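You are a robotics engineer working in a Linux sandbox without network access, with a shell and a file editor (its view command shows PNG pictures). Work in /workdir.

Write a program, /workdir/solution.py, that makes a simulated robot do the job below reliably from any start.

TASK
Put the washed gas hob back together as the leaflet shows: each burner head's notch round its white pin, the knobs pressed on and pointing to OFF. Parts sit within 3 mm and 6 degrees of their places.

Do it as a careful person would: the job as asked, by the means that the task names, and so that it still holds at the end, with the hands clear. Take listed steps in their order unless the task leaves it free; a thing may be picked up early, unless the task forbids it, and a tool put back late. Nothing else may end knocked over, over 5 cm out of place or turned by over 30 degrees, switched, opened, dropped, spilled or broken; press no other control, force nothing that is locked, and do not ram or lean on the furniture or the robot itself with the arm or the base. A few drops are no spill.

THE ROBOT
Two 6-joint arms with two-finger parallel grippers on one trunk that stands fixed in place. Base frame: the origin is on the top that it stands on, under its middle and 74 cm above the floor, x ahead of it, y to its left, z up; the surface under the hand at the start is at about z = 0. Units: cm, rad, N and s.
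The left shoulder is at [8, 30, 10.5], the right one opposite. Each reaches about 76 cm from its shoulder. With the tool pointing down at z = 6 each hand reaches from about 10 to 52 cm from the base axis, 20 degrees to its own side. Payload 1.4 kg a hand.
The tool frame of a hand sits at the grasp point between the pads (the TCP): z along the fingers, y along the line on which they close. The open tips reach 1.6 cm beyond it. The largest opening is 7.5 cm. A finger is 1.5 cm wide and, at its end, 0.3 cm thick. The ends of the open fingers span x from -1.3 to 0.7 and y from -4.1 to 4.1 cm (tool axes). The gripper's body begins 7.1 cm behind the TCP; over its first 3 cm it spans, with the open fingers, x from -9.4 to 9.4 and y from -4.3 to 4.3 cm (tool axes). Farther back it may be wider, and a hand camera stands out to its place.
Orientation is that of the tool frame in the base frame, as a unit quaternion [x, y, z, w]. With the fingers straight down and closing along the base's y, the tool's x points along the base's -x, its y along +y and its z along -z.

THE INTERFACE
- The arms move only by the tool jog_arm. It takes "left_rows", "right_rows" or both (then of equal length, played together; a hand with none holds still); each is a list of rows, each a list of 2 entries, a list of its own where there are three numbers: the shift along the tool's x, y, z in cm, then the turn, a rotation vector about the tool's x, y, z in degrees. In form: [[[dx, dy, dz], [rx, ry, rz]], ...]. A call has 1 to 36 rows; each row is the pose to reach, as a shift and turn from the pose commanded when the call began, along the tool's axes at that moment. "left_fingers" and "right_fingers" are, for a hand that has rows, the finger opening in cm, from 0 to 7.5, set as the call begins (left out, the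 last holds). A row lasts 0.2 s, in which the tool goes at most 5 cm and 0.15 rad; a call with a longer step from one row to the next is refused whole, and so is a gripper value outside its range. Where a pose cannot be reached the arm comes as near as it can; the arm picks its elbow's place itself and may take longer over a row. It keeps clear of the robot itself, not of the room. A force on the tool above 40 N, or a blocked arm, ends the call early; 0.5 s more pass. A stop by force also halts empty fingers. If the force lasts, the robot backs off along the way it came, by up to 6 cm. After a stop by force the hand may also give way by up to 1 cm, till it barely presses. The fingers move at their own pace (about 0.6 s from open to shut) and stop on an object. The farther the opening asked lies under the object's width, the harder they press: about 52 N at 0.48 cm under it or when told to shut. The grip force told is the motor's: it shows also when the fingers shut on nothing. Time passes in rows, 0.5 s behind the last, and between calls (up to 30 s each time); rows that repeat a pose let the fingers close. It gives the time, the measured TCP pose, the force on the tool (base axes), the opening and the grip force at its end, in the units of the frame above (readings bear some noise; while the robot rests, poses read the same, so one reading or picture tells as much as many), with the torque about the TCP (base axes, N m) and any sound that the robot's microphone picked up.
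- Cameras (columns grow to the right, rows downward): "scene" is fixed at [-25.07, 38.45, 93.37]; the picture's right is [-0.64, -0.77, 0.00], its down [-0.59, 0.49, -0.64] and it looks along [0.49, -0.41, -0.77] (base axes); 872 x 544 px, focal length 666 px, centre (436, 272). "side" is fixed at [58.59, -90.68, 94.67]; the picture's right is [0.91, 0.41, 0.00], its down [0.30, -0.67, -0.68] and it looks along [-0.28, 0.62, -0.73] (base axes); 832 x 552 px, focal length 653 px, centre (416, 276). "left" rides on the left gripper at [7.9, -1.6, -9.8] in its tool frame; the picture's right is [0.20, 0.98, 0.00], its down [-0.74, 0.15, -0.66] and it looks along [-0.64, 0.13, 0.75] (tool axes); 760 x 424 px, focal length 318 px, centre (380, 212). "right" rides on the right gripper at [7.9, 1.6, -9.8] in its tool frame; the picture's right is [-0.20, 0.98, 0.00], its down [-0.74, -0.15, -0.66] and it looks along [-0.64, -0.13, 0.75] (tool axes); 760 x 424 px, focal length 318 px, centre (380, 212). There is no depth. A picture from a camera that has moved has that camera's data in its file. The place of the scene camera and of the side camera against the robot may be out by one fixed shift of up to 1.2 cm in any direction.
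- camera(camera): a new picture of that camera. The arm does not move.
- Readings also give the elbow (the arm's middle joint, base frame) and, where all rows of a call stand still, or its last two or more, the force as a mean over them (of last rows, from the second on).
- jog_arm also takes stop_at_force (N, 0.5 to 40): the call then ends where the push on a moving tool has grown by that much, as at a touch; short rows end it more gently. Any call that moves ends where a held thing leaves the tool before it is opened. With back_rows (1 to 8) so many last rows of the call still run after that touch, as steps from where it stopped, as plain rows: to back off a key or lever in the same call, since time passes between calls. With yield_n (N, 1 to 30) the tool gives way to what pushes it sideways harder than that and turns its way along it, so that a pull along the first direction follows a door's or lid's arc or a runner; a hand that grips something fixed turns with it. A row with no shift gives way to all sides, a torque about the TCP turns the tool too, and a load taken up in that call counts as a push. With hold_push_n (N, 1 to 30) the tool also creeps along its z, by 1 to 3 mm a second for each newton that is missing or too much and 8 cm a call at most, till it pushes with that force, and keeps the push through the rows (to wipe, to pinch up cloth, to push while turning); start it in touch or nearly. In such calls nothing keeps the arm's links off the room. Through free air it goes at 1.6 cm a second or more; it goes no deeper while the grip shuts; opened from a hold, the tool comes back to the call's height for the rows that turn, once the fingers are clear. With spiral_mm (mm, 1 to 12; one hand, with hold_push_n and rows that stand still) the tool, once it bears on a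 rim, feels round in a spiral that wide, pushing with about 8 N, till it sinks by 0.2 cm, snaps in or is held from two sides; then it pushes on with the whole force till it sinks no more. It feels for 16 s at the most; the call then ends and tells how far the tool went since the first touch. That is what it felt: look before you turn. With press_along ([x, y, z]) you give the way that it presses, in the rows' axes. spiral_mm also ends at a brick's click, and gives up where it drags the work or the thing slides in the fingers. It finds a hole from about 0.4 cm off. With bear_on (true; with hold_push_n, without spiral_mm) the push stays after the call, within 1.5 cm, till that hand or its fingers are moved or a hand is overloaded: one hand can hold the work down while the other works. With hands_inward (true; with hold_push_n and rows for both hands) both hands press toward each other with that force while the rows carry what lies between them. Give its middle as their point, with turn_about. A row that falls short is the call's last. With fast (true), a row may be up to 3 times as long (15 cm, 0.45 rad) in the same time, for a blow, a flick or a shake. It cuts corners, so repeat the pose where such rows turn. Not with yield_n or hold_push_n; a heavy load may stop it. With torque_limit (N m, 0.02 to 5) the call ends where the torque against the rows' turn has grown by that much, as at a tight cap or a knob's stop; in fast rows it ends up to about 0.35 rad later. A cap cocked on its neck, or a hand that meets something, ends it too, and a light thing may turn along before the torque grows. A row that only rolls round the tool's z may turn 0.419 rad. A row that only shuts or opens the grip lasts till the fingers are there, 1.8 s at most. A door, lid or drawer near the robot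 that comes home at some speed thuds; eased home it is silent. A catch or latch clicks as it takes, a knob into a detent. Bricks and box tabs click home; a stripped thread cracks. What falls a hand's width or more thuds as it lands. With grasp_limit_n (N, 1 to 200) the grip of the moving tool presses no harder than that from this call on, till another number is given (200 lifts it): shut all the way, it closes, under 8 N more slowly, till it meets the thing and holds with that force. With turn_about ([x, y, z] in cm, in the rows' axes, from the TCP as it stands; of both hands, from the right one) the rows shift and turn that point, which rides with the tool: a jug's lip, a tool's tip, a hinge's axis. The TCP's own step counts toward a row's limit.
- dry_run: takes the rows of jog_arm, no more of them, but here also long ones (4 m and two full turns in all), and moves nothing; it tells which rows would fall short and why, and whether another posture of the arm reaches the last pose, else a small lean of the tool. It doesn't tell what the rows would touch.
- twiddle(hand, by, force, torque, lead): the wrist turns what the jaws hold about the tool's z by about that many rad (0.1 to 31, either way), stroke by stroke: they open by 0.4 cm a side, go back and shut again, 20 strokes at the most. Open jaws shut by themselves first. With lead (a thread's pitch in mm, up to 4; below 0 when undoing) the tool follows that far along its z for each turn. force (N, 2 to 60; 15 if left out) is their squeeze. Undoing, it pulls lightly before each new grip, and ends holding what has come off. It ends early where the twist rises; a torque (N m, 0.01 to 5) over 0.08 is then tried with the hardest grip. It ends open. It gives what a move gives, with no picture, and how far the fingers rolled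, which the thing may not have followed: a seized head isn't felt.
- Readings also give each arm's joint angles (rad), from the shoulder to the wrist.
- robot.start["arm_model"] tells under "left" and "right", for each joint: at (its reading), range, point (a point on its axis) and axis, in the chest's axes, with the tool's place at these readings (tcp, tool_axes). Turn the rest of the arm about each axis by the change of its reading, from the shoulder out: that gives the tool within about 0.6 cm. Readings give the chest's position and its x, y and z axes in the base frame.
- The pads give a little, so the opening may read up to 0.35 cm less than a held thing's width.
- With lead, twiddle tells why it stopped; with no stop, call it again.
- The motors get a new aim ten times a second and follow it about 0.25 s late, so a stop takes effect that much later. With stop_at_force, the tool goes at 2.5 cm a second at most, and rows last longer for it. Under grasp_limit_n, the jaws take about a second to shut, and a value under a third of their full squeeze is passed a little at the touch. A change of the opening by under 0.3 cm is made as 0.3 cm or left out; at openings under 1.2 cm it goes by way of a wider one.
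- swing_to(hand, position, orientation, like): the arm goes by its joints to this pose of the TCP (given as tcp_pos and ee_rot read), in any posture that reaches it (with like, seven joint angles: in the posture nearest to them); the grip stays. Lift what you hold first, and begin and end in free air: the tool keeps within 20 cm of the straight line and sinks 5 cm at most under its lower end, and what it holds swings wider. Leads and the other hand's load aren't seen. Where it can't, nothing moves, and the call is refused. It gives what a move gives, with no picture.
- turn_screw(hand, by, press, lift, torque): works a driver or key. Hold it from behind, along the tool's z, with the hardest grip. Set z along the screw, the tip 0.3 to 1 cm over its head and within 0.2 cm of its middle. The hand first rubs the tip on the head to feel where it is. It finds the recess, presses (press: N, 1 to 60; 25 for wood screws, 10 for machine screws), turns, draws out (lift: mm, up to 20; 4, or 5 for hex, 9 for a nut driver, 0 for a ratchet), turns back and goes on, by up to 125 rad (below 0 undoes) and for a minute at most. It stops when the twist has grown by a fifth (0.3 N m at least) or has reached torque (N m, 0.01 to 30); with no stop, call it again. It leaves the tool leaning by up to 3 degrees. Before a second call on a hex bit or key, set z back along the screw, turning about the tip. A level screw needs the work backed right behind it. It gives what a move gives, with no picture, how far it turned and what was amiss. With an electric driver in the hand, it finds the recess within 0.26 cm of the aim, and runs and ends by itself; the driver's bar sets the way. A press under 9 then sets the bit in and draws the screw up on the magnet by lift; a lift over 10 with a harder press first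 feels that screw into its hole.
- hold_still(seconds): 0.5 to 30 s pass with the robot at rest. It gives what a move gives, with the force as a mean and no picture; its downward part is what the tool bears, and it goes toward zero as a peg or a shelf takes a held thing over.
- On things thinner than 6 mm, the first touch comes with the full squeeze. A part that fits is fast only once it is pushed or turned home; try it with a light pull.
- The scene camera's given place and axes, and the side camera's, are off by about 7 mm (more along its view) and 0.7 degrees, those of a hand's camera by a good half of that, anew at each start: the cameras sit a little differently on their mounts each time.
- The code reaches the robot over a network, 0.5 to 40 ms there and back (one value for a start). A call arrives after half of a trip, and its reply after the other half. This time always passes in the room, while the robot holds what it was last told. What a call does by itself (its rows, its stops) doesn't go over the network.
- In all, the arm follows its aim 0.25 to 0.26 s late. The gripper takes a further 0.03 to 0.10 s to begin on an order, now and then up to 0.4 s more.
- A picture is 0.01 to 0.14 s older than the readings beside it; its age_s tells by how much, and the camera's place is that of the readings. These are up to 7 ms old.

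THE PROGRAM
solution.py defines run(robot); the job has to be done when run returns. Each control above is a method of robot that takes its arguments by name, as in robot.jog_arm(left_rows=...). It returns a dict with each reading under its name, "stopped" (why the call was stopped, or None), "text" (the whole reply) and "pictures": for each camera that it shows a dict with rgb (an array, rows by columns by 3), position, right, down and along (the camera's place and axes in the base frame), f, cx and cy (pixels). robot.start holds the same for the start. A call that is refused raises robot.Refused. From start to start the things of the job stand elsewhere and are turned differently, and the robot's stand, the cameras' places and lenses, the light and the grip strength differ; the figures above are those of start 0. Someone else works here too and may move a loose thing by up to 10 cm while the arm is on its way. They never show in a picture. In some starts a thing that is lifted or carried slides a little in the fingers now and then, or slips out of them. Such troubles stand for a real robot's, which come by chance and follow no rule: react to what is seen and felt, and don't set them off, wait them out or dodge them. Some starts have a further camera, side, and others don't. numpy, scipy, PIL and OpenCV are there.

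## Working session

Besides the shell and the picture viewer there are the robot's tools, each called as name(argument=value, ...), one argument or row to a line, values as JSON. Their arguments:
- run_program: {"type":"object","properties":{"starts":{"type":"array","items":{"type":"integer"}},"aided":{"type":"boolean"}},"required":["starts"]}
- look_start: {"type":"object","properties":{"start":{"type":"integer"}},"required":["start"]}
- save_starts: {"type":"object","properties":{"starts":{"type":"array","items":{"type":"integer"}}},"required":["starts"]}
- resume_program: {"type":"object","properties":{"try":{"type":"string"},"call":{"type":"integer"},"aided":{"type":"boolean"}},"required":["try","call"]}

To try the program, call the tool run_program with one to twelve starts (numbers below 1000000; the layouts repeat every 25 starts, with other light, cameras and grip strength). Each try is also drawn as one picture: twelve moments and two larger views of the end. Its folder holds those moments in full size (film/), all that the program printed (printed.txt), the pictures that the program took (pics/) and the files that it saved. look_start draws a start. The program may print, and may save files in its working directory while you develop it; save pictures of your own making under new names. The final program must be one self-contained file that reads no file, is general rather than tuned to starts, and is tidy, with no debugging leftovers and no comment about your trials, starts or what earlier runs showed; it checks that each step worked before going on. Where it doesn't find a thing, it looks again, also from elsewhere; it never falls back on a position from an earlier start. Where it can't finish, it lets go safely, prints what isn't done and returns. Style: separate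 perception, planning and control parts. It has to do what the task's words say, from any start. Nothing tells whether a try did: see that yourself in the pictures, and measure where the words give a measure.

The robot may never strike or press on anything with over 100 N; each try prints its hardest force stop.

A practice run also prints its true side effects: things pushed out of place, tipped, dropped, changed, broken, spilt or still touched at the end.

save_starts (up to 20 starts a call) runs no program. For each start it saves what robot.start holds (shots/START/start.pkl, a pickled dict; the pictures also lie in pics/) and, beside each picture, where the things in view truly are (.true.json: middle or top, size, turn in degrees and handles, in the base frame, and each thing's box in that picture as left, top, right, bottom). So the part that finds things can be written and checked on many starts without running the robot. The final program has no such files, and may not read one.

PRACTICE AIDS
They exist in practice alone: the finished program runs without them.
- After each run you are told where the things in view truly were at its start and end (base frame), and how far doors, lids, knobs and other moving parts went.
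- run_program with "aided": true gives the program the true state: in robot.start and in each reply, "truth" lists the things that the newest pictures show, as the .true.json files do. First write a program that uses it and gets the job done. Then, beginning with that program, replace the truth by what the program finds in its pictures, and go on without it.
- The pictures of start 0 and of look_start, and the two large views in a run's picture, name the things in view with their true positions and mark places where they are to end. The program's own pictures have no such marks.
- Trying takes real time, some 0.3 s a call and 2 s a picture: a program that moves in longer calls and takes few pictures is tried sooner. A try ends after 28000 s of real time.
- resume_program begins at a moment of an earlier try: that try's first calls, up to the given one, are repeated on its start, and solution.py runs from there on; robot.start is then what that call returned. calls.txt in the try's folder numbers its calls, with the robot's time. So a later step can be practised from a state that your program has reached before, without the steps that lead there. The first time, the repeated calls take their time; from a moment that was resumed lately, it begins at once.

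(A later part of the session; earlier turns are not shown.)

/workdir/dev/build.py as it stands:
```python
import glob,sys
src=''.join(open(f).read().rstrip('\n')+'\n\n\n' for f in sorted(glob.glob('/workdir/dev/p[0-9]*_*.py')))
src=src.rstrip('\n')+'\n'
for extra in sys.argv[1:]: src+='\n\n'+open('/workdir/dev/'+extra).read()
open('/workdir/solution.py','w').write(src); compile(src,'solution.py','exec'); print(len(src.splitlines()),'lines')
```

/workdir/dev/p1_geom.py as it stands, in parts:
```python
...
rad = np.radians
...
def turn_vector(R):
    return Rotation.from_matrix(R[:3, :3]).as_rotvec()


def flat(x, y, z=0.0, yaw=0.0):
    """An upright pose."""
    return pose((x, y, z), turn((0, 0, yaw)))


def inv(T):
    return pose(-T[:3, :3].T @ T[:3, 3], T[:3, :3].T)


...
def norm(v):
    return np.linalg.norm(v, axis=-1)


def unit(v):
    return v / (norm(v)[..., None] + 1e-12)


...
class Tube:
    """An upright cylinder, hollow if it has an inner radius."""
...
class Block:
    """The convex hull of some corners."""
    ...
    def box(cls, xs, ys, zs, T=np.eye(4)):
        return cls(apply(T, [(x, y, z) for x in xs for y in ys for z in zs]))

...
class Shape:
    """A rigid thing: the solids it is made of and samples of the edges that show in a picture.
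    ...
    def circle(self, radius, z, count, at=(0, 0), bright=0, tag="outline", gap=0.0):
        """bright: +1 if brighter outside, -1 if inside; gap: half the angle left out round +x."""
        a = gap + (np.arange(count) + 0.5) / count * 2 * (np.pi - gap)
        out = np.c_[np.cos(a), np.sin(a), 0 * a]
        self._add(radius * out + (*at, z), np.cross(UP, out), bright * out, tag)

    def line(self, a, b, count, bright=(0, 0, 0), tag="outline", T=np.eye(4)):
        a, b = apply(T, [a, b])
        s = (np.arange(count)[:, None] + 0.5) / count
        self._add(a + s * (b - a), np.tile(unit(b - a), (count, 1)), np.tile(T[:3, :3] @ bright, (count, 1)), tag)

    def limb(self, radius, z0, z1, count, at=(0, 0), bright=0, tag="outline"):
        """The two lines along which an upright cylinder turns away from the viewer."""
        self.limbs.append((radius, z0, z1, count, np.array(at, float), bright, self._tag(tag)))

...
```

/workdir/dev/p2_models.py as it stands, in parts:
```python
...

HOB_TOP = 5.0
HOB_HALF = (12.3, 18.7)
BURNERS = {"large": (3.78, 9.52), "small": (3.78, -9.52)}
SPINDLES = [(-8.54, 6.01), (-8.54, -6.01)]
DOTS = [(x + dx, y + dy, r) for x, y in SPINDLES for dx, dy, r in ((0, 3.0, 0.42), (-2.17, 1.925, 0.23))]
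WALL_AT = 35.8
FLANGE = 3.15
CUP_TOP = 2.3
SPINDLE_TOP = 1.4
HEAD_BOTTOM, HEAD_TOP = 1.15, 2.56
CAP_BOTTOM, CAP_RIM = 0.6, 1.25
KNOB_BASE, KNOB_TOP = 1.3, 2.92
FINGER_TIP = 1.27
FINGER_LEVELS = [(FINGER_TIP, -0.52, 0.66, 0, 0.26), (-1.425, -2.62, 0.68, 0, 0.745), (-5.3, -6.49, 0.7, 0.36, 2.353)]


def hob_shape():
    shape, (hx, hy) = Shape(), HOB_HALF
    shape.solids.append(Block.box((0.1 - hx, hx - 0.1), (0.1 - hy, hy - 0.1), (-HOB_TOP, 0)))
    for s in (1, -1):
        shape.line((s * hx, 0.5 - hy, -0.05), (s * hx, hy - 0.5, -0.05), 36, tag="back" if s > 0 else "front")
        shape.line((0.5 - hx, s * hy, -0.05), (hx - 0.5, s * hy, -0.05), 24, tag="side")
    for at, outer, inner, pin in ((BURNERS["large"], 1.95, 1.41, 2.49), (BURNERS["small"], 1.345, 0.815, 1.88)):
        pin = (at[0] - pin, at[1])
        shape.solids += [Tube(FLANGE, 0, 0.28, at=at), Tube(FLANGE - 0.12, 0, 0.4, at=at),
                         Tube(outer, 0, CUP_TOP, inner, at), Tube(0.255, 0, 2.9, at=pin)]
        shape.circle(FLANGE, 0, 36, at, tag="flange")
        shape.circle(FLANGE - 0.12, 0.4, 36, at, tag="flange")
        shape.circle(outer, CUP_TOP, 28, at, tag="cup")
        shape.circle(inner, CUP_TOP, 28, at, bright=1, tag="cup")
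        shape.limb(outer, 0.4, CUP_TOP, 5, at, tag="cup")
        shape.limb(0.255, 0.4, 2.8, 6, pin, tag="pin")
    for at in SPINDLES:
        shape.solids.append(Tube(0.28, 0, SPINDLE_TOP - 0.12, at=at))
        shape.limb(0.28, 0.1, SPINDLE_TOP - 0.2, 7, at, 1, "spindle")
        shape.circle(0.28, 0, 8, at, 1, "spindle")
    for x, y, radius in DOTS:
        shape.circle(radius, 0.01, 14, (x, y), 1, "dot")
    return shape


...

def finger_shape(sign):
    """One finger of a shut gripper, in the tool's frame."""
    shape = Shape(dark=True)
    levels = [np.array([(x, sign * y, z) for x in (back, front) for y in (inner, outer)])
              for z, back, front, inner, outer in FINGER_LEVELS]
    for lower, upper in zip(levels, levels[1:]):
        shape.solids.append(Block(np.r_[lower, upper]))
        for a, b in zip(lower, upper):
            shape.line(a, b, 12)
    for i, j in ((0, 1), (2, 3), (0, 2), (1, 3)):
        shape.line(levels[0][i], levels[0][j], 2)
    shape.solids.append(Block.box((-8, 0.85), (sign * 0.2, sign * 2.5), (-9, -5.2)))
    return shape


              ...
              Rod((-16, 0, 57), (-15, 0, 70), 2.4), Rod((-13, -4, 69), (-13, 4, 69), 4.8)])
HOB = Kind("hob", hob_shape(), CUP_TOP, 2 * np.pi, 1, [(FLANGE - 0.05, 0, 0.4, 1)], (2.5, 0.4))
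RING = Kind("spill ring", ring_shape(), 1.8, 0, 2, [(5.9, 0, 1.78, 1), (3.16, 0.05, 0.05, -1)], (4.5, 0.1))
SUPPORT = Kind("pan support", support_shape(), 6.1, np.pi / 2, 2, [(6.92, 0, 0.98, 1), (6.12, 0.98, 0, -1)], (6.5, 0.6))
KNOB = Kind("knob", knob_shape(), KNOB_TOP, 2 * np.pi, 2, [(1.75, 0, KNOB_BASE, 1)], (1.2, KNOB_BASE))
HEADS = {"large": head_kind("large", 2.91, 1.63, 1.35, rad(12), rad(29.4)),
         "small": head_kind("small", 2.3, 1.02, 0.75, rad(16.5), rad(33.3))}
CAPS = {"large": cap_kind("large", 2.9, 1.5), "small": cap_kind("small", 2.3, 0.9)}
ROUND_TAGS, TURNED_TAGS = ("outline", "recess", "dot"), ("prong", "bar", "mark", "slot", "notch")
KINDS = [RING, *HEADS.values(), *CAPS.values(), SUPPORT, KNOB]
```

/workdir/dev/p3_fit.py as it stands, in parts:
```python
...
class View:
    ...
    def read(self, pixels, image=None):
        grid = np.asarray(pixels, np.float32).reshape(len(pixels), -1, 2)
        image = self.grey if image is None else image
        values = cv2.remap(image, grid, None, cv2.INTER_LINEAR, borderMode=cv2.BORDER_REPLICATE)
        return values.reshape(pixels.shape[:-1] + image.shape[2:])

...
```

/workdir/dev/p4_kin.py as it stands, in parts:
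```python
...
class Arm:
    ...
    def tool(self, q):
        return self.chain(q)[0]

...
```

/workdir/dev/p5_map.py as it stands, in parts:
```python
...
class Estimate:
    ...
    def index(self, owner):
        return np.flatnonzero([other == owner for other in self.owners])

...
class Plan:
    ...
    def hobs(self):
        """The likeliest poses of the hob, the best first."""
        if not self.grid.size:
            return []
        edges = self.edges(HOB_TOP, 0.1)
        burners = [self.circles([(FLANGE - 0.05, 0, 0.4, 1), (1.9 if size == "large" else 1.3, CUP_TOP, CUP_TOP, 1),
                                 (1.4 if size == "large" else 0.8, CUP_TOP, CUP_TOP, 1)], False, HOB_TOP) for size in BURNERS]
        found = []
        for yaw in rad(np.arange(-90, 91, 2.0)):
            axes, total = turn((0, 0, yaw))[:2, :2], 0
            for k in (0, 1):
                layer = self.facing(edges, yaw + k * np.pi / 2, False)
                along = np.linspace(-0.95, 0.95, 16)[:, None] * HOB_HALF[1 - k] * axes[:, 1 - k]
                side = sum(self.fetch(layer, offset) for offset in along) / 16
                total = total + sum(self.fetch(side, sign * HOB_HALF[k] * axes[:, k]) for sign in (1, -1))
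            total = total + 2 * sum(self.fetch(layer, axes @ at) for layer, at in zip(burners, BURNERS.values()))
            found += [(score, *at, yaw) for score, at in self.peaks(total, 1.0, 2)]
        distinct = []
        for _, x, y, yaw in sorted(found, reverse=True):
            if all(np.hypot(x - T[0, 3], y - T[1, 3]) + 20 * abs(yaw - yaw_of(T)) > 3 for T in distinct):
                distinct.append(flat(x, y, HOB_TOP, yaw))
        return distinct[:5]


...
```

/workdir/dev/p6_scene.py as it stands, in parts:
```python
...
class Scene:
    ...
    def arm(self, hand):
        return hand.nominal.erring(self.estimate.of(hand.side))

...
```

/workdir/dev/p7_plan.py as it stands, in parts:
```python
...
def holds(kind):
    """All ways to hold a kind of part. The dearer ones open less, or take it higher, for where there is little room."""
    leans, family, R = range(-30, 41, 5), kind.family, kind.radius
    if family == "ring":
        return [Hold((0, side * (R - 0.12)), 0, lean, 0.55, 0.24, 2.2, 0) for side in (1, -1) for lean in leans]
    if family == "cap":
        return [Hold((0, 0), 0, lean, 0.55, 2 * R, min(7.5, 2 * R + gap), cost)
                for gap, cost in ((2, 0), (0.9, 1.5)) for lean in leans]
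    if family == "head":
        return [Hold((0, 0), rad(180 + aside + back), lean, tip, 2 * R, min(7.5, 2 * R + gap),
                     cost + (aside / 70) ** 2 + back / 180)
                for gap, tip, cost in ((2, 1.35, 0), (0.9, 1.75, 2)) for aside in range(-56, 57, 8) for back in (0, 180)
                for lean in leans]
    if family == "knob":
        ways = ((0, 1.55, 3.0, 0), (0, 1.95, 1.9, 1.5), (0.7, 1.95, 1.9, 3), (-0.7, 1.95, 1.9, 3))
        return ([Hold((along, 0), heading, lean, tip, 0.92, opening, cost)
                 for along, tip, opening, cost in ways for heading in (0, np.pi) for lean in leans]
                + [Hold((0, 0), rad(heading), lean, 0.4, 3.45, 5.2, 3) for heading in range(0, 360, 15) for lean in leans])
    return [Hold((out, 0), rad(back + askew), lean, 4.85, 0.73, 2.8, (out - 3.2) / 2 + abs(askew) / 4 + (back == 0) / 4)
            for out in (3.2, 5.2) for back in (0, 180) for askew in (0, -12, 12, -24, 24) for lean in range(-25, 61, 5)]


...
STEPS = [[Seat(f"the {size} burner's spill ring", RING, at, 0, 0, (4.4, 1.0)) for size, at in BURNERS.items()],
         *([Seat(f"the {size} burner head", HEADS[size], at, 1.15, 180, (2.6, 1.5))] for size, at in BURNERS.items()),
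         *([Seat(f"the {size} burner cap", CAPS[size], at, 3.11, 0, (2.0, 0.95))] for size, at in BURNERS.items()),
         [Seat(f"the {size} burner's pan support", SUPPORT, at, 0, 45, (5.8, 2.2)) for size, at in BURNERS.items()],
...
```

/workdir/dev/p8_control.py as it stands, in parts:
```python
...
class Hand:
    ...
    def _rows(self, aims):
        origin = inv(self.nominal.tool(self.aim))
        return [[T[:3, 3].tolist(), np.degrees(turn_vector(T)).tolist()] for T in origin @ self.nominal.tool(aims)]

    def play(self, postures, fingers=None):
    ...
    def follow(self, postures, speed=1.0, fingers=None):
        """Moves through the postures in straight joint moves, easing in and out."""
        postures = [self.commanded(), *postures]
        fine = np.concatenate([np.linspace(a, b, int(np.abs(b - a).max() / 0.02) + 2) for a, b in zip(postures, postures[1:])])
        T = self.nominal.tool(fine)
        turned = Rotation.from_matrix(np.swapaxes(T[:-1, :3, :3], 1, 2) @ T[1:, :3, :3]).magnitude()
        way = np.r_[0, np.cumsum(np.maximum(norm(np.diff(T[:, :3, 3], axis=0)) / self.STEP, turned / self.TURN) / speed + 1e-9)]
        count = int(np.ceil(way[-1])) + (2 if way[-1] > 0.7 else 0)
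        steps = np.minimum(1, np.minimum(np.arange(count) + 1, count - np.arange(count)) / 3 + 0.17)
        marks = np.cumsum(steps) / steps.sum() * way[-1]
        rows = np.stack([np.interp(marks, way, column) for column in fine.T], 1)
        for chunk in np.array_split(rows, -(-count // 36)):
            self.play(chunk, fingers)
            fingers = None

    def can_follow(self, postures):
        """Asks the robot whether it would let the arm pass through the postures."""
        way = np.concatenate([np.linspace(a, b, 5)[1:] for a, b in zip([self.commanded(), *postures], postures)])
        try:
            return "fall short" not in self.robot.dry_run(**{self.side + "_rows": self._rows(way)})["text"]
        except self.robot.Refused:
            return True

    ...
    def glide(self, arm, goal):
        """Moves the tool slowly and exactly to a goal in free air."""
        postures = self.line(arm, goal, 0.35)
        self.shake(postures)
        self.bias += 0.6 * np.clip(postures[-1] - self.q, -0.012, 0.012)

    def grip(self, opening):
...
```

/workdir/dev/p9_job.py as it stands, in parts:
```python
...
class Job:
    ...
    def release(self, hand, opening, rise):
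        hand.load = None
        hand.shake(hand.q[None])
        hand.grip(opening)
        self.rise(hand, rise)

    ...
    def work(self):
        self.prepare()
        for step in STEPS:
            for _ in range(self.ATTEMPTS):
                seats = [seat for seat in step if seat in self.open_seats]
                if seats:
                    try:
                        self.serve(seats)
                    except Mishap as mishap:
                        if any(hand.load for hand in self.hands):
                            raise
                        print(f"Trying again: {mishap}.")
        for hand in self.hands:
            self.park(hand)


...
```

```bash
cd /workdir/dev; python3 - <<'EOF'
s=open('p2_models.py').read()
a=s.index("HOB_TOP = 5.0"); b=s.index("def finger_shape")
s=s[:a]+'''HOB_TOP = 5.0
HOB_HALF = (12.35, 18.85)
BURNERS = {"large": (3.59, 9.5), "small": (3.59, -9.5)}
SPINDLES = [(-8.715, 6.0), (-8.715, -6.0)]
DOTS = [(x + dx, y + dy, r) for x, y in SPINDLES for dx, dy, r in ((0.21, 2.87, 0.42), (-2.135, 1.93, 0.236))]
WALL_AT = 35.6
FLANGE, FLANGE_TOP = 3.05, 0.44
CUP_TOP = 2.33
SPINDLE_TOP = 1.4
HEAD_BOTTOM, HEAD_TOP = 1.17, 2.57
CAP_BOTTOM, CAP_RIM = 0.66, 1.31
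KNOB_BASE, KNOB_TOP = 1.28, 2.91
FINGER_TIP = 1.27
FINGER_LEVELS = [(FINGER_TIP, -0.52, 0.66, 0, 0.26), (-1.425, -2.62, 0.68, 0, 0.745), (-5.3, -6.49, 0.7, 0.36, 2.353)]


def hob_shape():
    shape, (hx, hy), z = Shape(), HOB_HALF, -0.16
    shape.solids.append(Block.box((-hx, hx), (-hy, hy), (-HOB_TOP, z)))
    for s in (1, -1):
        shape.line((s * hx, 0.5 - hy, z), (s * hx, hy - 0.5, z), 36, tag="rounded")
        shape.line((0.5 - hx, s * hy, z), (hx - 0.5, s * hy, z), 24, tag="rounded")
    for at, outer, inner, pin in ((BURNERS["large"], 1.944, 1.43, 2.48), (BURNERS["small"], 1.345, 0.827, 1.88)):
        pin = (at[0] - pin, at[1])
        shape.solids += [Tube(FLANGE, 0, FLANGE_TOP, at=at), Tube(outer, 0, CUP_TOP, inner, at), Tube(0.246, 0, 2.9, at=pin)]
        shape.circle(FLANGE, 0, 36, at, tag="flange")
        shape.circle(FLANGE, FLANGE_TOP, 36, at, tag="flange")
        shape.circle(outer, CUP_TOP, 28, at, tag="cup")
        shape.circle(inner, CUP_TOP, 28, at, bright=1, tag="cup")
        shape.limb(outer, FLANGE_TOP, CUP_TOP, 5, at, tag="cup")
        shape.limb(0.246, FLANGE_TOP, 2.8, 6, pin, tag="pin")
    for at in SPINDLES:
        shape.solids.append(Tube(0.29, 0, SPINDLE_TOP - 0.12, at=at))
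        shape.limb(0.29, 0.1, SPINDLE_TOP - 0.2, 7, at, 1, "spindle")
        shape.circle(0.29, 0, 8, at, 1, "spindle")
    for x, y, radius in DOTS:
        shape.circle(radius, 0.01, 14, (x, y), 1, "dot")
    return shape


def ring_shape():
    shape = Shape(dark=True)
    shape.solids += [Tube(5.82, 0, 1.73, 5.6), Tube(5.91, 0, 0.07, 3.11)]
    for radius, z, count in ((5.91, 0, 64), (5.82, 1.73, 64), (3.11, 0.035, 56)):
        shape.circle(radius, z, count)
    shape.limb(5.87, 0.2, 1.6, 3)
    return shape


def support_shape():
    shape = Shape(dark=True)
    inner, outer, hoop, post, end, tip, half, under, top = 6.154, 6.9, 1.185, 6.19, 6.88, 2.045, 0.367, 5.04, 6.13
    shape.solids.append(Tube(outer, 0.03, hoop, inner))
    for radius in (inner, outer):
        for z in (0.03, hoop):
            shape.circle(radius, z, 56)
    for k in range(4):
        T = flat(0, 0, 0, k * np.pi / 2)
        shape.solids += [Block.box((tip, end), (-half, half), (under, top), T),
                         Block.box((post, end), (-half, half), (0.03, top), T)]
        for y in (-half, half):
            for a, b, count in (((tip, top), (end, top), 7), ((tip, under), (post, under), 6), ((tip, under), (tip, top), 1),
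                                ((end, hoop), (end, top), 6), ((post, hoop), (post, under), 6)):
                shape.line((a[0], y, a[1]), (b[0], y, b[1]), count, tag="prong", T=T)
        for x, z in ((tip, under), (tip, top), (end, top)):
            shape.line((x, -half, z), (x, half, z), 1, tag="prong", T=T)
    return shape


def knob_shape():
    shape = Shape(dark=True)
    length, half, ridge, mark = 1.615, 0.565, 2.79, (0.174, 1.469, 0.164)
    shape.solids += [Tube(1.79, 0, 0.2), Tube(1.69, 0, KNOB_BASE),
                     Block.box((-length, length), (-half, half), (KNOB_BASE, ridge))]
    shape.circle(1.79, 0, 40)
    shape.circle(1.69, KNOB_BASE, 40)
    shape.limb(1.71, 0.1, KNOB_BASE, 4)
    for s in (1, -1):
        shape.line((0.2 - length, s * half, ridge), (length - 0.2, s * half, ridge), 10, tag="bar")
        shape.line((s * length, 0.15 - half, ridge), (s * length, half - 0.15, ridge), 3, tag="bar")
        for y in (0.445, -0.445):
            shape.line((s * 1.635, y, 1.9), (s * 1.635, y, ridge), 4, tag="bar")
        shape.line((mark[0], s * mark[2], KNOB_TOP), (mark[1], s * mark[2], KNOB_TOP), 6, (0, -s, 0), "mark")
        shape.line((mark[s < 0], -mark[2], KNOB_TOP), (mark[s < 0], mark[2], KNOB_TOP), 2, (s, 0, 0), "mark")
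    return shape


def cap_shape(radius, spigot):
    shape = Shape(dark=True)
    shape.solids += [Tube(radius, CAP_BOTTOM, CAP_RIM), Tube(spigot, 0, CAP_BOTTOM)]
    shape.circle(radius, CAP_BOTTOM, 56)
    shape.circle(radius, CAP_RIM, 56, tag="rim")
    shape.limb(radius, CAP_BOTTOM, CAP_RIM, 2)
    return shape


def head_shape(radius, recess, spigot, notch, first_slot):
    shape, floor = Shape(), 1.66
    shape.slots = np.linspace(first_slot, 2 * np.pi - first_slot, 19)
    shape.solids += [Tube(radius, HEAD_BOTTOM, HEAD_TOP, recess), Tube(radius, HEAD_BOTTOM, floor),
                     Tube(spigot, 0, HEAD_BOTTOM)]
    shape.circle(radius, HEAD_BOTTOM, 40, gap=notch)
    shape.limb(radius, HEAD_BOTTOM, HEAD_TOP, 4)
    shape.circle(recess, HEAD_TOP, 28, tag="recess")
    shape.circle(0.487, 1.8, 14, bright=1, tag="dot")
    for a in (shape.slots[1:] + shape.slots[:-1]) / 2:
        shape.line((radius, -0.15, HEAD_TOP), (radius, 0.15, HEAD_TOP), 2, T=flat(0, 0, 0, a))
    for s in (1, -1):
        for a in shape.slots:
            T = flat(0, 0, 0, a)
            shape.line((radius - 0.3, s * 0.08, HEAD_TOP), (radius - 0.05, s * 0.08, HEAD_TOP), 1, (0, s, 0), "slot", T)
            shape.line((radius, s * 0.08, HEAD_TOP - 0.55), (radius, s * 0.08, HEAD_TOP - 0.2), 1, (0, s, 0), "slot", T)
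        shape.line((radius - 0.85, 0, HEAD_TOP), (radius - 0.05, 0, HEAD_TOP), 4, tag="notch", T=flat(0, 0, 0, s * notch))
    shape.line((radius - 0.9, -0.3, HEAD_TOP), (radius - 0.9, 0.3, HEAD_TOP), 4, tag="notch")
    return shape


'''+s[b:]
s=s.replace("[(FLANGE - 0.05, 0, 0.4, 1)], (2.5, 0.4))","[(FLANGE, 0, FLANGE_TOP, 1)], (2.5, FLANGE_TOP))")
s=s.replace("[(5.9, 0, 1.78, 1), (3.16, 0.05, 0.05, -1)]","[(5.9, 0, 1.7, 1), (3.11, 0.05, 0.05, -1)]")
s=s.replace('6.1, np.pi / 2, 2, [(6.92, 0, 0.98, 1), (6.12, 0.98, 0, -1)]','6.15, np.pi / 2, 2, [(6.9, 0, 1.18, 1), (6.15, 1.18, 0, -1)]')
s=s.replace('2.91, 1.63, 1.35, rad(12), rad(29.4)','2.9, 1.638, 1.35, rad(11.9), rad(28.9)').replace('2.3, 1.02, 0.75, rad(16.5), rad(33.3)','2.3, 1.035, 0.75, rad(17.25), rad(33.7)')
s=s.replace('("outline", "recess", "dot")','("outline", "rim", "recess", "dot")')
open('p2_models.py','w').write(s)
s=open('p5_map.py').read()
s=s.replace("[(FLANGE - 0.05, 0, 0.4, 1), (1.9","[*HOB.circles, (1.9")
open('p5_map.py','w').write(s)
s=open('p7_plan.py').read()
s=s.replace("lean, tip, 0.92, opening","lean, tip, 1.1, opening").replace("lean, 4.85, 0.73","lean, 4.9, 0.73").replace("at, 1.15, 180","at, CUP_TOP - HEAD_BOTTOM, 180").replace("at, 3.11, 0","at, 3.07, 0").replace("(0, 1.55, 3.0, 0), (0, 1.95, 1.9, 1.5), (0.7, 1.95, 1.9, 3), (-0.7, 1.95, 1.9, 3)","(0, 1.7, 3.1, 0), (0, 2.0, 2.1, 1.5), (0.7, 2.0, 2.1, 3), (-0.7, 2.0, 2.1, 3)")
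open('p7_plan.py','w').write(s)
EOF
python3 - <<'EOF'
import pickle
L,S=pickle.load(open('/workdir/runs/013_start2/log.pkl','rb'))
for i,(n,k,r) in enumerate(L):
    if n=='dry_run' and 'fall short' in r['text']: print(i,r['text'][:500])
print([r['text'] for n,k,r in L if n=='dry_run'][0])
EOF
tail -22 ../runs/013_start2/trace.txt | cut -c1-150 | head -8
```

```text
34 left hand would fall short: row 4 (row 4: joint 6 at its end (1 is at the shoulder); short by 1.8 cm and 2.391 rad; another posture of the arm reaches the last pose)
89 right hand would fall short: row 8 (row 8: joint 6 at its end (1 is at the shoulder); short by 5.4 cm and 3.962 rad; another posture of the arm reaches the last pose)
90 right hand would fall short: row 7, 8, 9, 10, 11, 12 (row 7: joint 6 at its end (1 is at the shoulder); short by 3.4 cm and 3.037 rad; another posture of the arm reaches the last pose)
115 right hand would fall short: row 8 (row 8: joint 6 at its end (1 is at the shoulder); short by 0.8 cm and 2.094 rad; another posture of the arm reaches the last pose)
130 left hand would fall short: row 7, 8 (row 7: joint 6 at its end (1 is at the shoulder); short by 0.8 cm and 2.426 rad; another posture of the arm reaches the last pose)
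131 left hand would fall short: row 8 (row 8: joint 4 at its end (1 is at the shoulder); short by 1.6 cm and 4.276 rad; another posture of the arm reaches the last pose)
every row is in reach
    tour(apply(sc.hob.pose,(*at,0)),0,self.hands[::-1],z=(6,))
    ~~~~^^^^^^^^^^^^^^^^^^^^^^^^^^^^^^^^^^^^^^^^^^^^^^^^^^^^^^
  File "solution.py", line 2000, in tour
    self.engage(hand)
    ~~~~~~~~~~~^^^^^^
  File "solution.py", line 1953, in g
    try: r=f(*a,**k)
           ~^^^^^^^^
```

```bash
cd /workdir/dev; python3 - <<'EOF'
s=open('p8_control.py').read()
s=s.replace('''        origin = inv(self.nominal.tool(self.aim))
        return [[T[:3, 3].tolist(), np.degrees(turn_vector(T)).tolist()] for T in origin @ self.nominal.tool(aims)]
''','''        """The aims as rows. Their turns go on past a half turn rather than jump."""
        rows, turned = [], np.zeros(3)
        for T in inv(self.nominal.tool(self.aim)) @ self.nominal.tool(aims):
            short = turn_vector(T)
            turned = min(short, short - 2 * np.pi * unit(short), key=lambda way: norm(way - turned))
            rows.append([T[:3, 3].tolist(), np.degrees(turned).tolist()])
        return rows
''')
s=s.replace("np.array_split(rows, -(-count // 36))","np.array_split(rows, -(-count // 20))")
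s=s.replace("np.linspace(a, b, 5)[1:]","np.linspace(a, b, 9)[1:]")
s=s.replace('''        self.bias += 0.6 * np.clip(postures[-1] - self.q, -0.012, 0.012)
''','''        if (arm.tool(self.q) - goal)[2, 3] < 0.3:
            self.bias = np.clip(self.bias + 0.6 * (postures[-1] - self.q), -0.025, 0.025)
''')
open('p8_control.py','w').write(s)
s=open('p9_job.py').read()
s=s.replace("        hand.load = None\n        hand.shake","        hand.load, hand.bias = None, np.zeros(6)\n        hand.shake")
s=s.replace("if any(hand.load for hand in self.hands):","if any(hand.load for hand in self.hands) or 'sit right' in str(mishap):")
open('p9_job.py','w').write(s)
EOF
python3 build.py dbg.py
```

```text
2004 lines
```

run_program(
  starts=[0],
  aided=true,
)

```text
start 0: the program ran to its end; ended at 753 s after 439 calls; force stops 0; side effects: hob knob0 is still touched; picture: runs/014_start0/film.png
truly, at the start (base frame, cm): spill ring middle [34.0, 8.6, 0.9], turned -135.0 degrees; large burner head middle [21.4, -14.4, 1.3], turned 97.0 degrees; large burner cap middle [20.4, -22.9, 0.8], turned 177.0 degrees; pan support middle [56.7, 24.8, 3.1], turned 157.0 degrees; spill ring middle [37.2, -48.7, 0.9], turned -81.0 degrees; small burner head middle [18.8, -31.1, 1.3], turned -55.0 degrees; small burner cap middle [19.1, 19.8, 0.8], turned -8.0 degrees; pan support middle [15.1, -63.2, 3.1], turned 94.0 degrees; hob knob middle [48.7, 4.4, 1.5], turned 179.0 degrees; hob knob middle [14.9, -38.9, 1.5], turned 134.0 degrees; new spray plate middle [39.5, 50.5, 0.8], turned -90.0 degrees; hob leaflet middle [63.8, -23.9, 13.3], turned -92.0 degrees; limescaled spray plate middle [28.5, 50.5, 0.8], turned -90.0 degrees; clamping knob middle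 [18.5, 51.5, 0.9], turned -90.0 degrees; spray head leaflet middle [56.4, 65.5, 13.3], turned -90.0 degrees
truly, at the end (base frame, cm): spill ring middle [41.9, -30.5, 5.9], turned 158.0 degrees; large burner head middle [42.0, -11.5, 7.5], turned -90.0 degrees; large burner cap middle [42.0, -11.5, 8.9], turned -123.0 degrees; pan support middle [56.7, 24.8, 3.1], turned 157.0 degrees; spill ring middle [41.9, -11.5, 5.9], turned -29.0 degrees; small burner head middle [42.0, -30.5, 7.5], turned -90.0 degrees; small burner cap middle [42.0, -30.5, 8.9], turned -97.0 degrees; pan support middle [41.9, -30.6, 8.1], turned 91.0 degrees; hob knob middle [29.8, -15.1, 8.7], turned -91.0 degrees; hob knob middle [14.9, -38.9, 1.5], turned 134.0 degrees; hob leaflet middle [63.8, -23.9, 13.3], turned -92.0 degrees
Trying again: the spill ring isn't where it was.
Trying again: the pan support isn't where it was.
Trying again: the pan support isn't where it was.
Trying again: the pan support isn't where it was.
Trying again: the pan support isn't where it was.
Trying again: the pan support isn't where it was.
Trying again: the pan support isn't where it was.
Trying again: the pan support isn't where it was.
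Trying again: the pan support isn't where it was.
Trying again: the pan support isn't where it was.
EXC e "solution.py", line 1919, in serve
    place = self.insert(grasp.hand, seat)
  File "solution.py", line 1968, in g
    try: r=f(*a,**k)
           ~^^^^^^^^
  File "solution.py", line 1873, in insert
    raise Mishap(f"{seat.name} doesn't go home")
<run_path>.Mishap: the left knob doesn't go home
```

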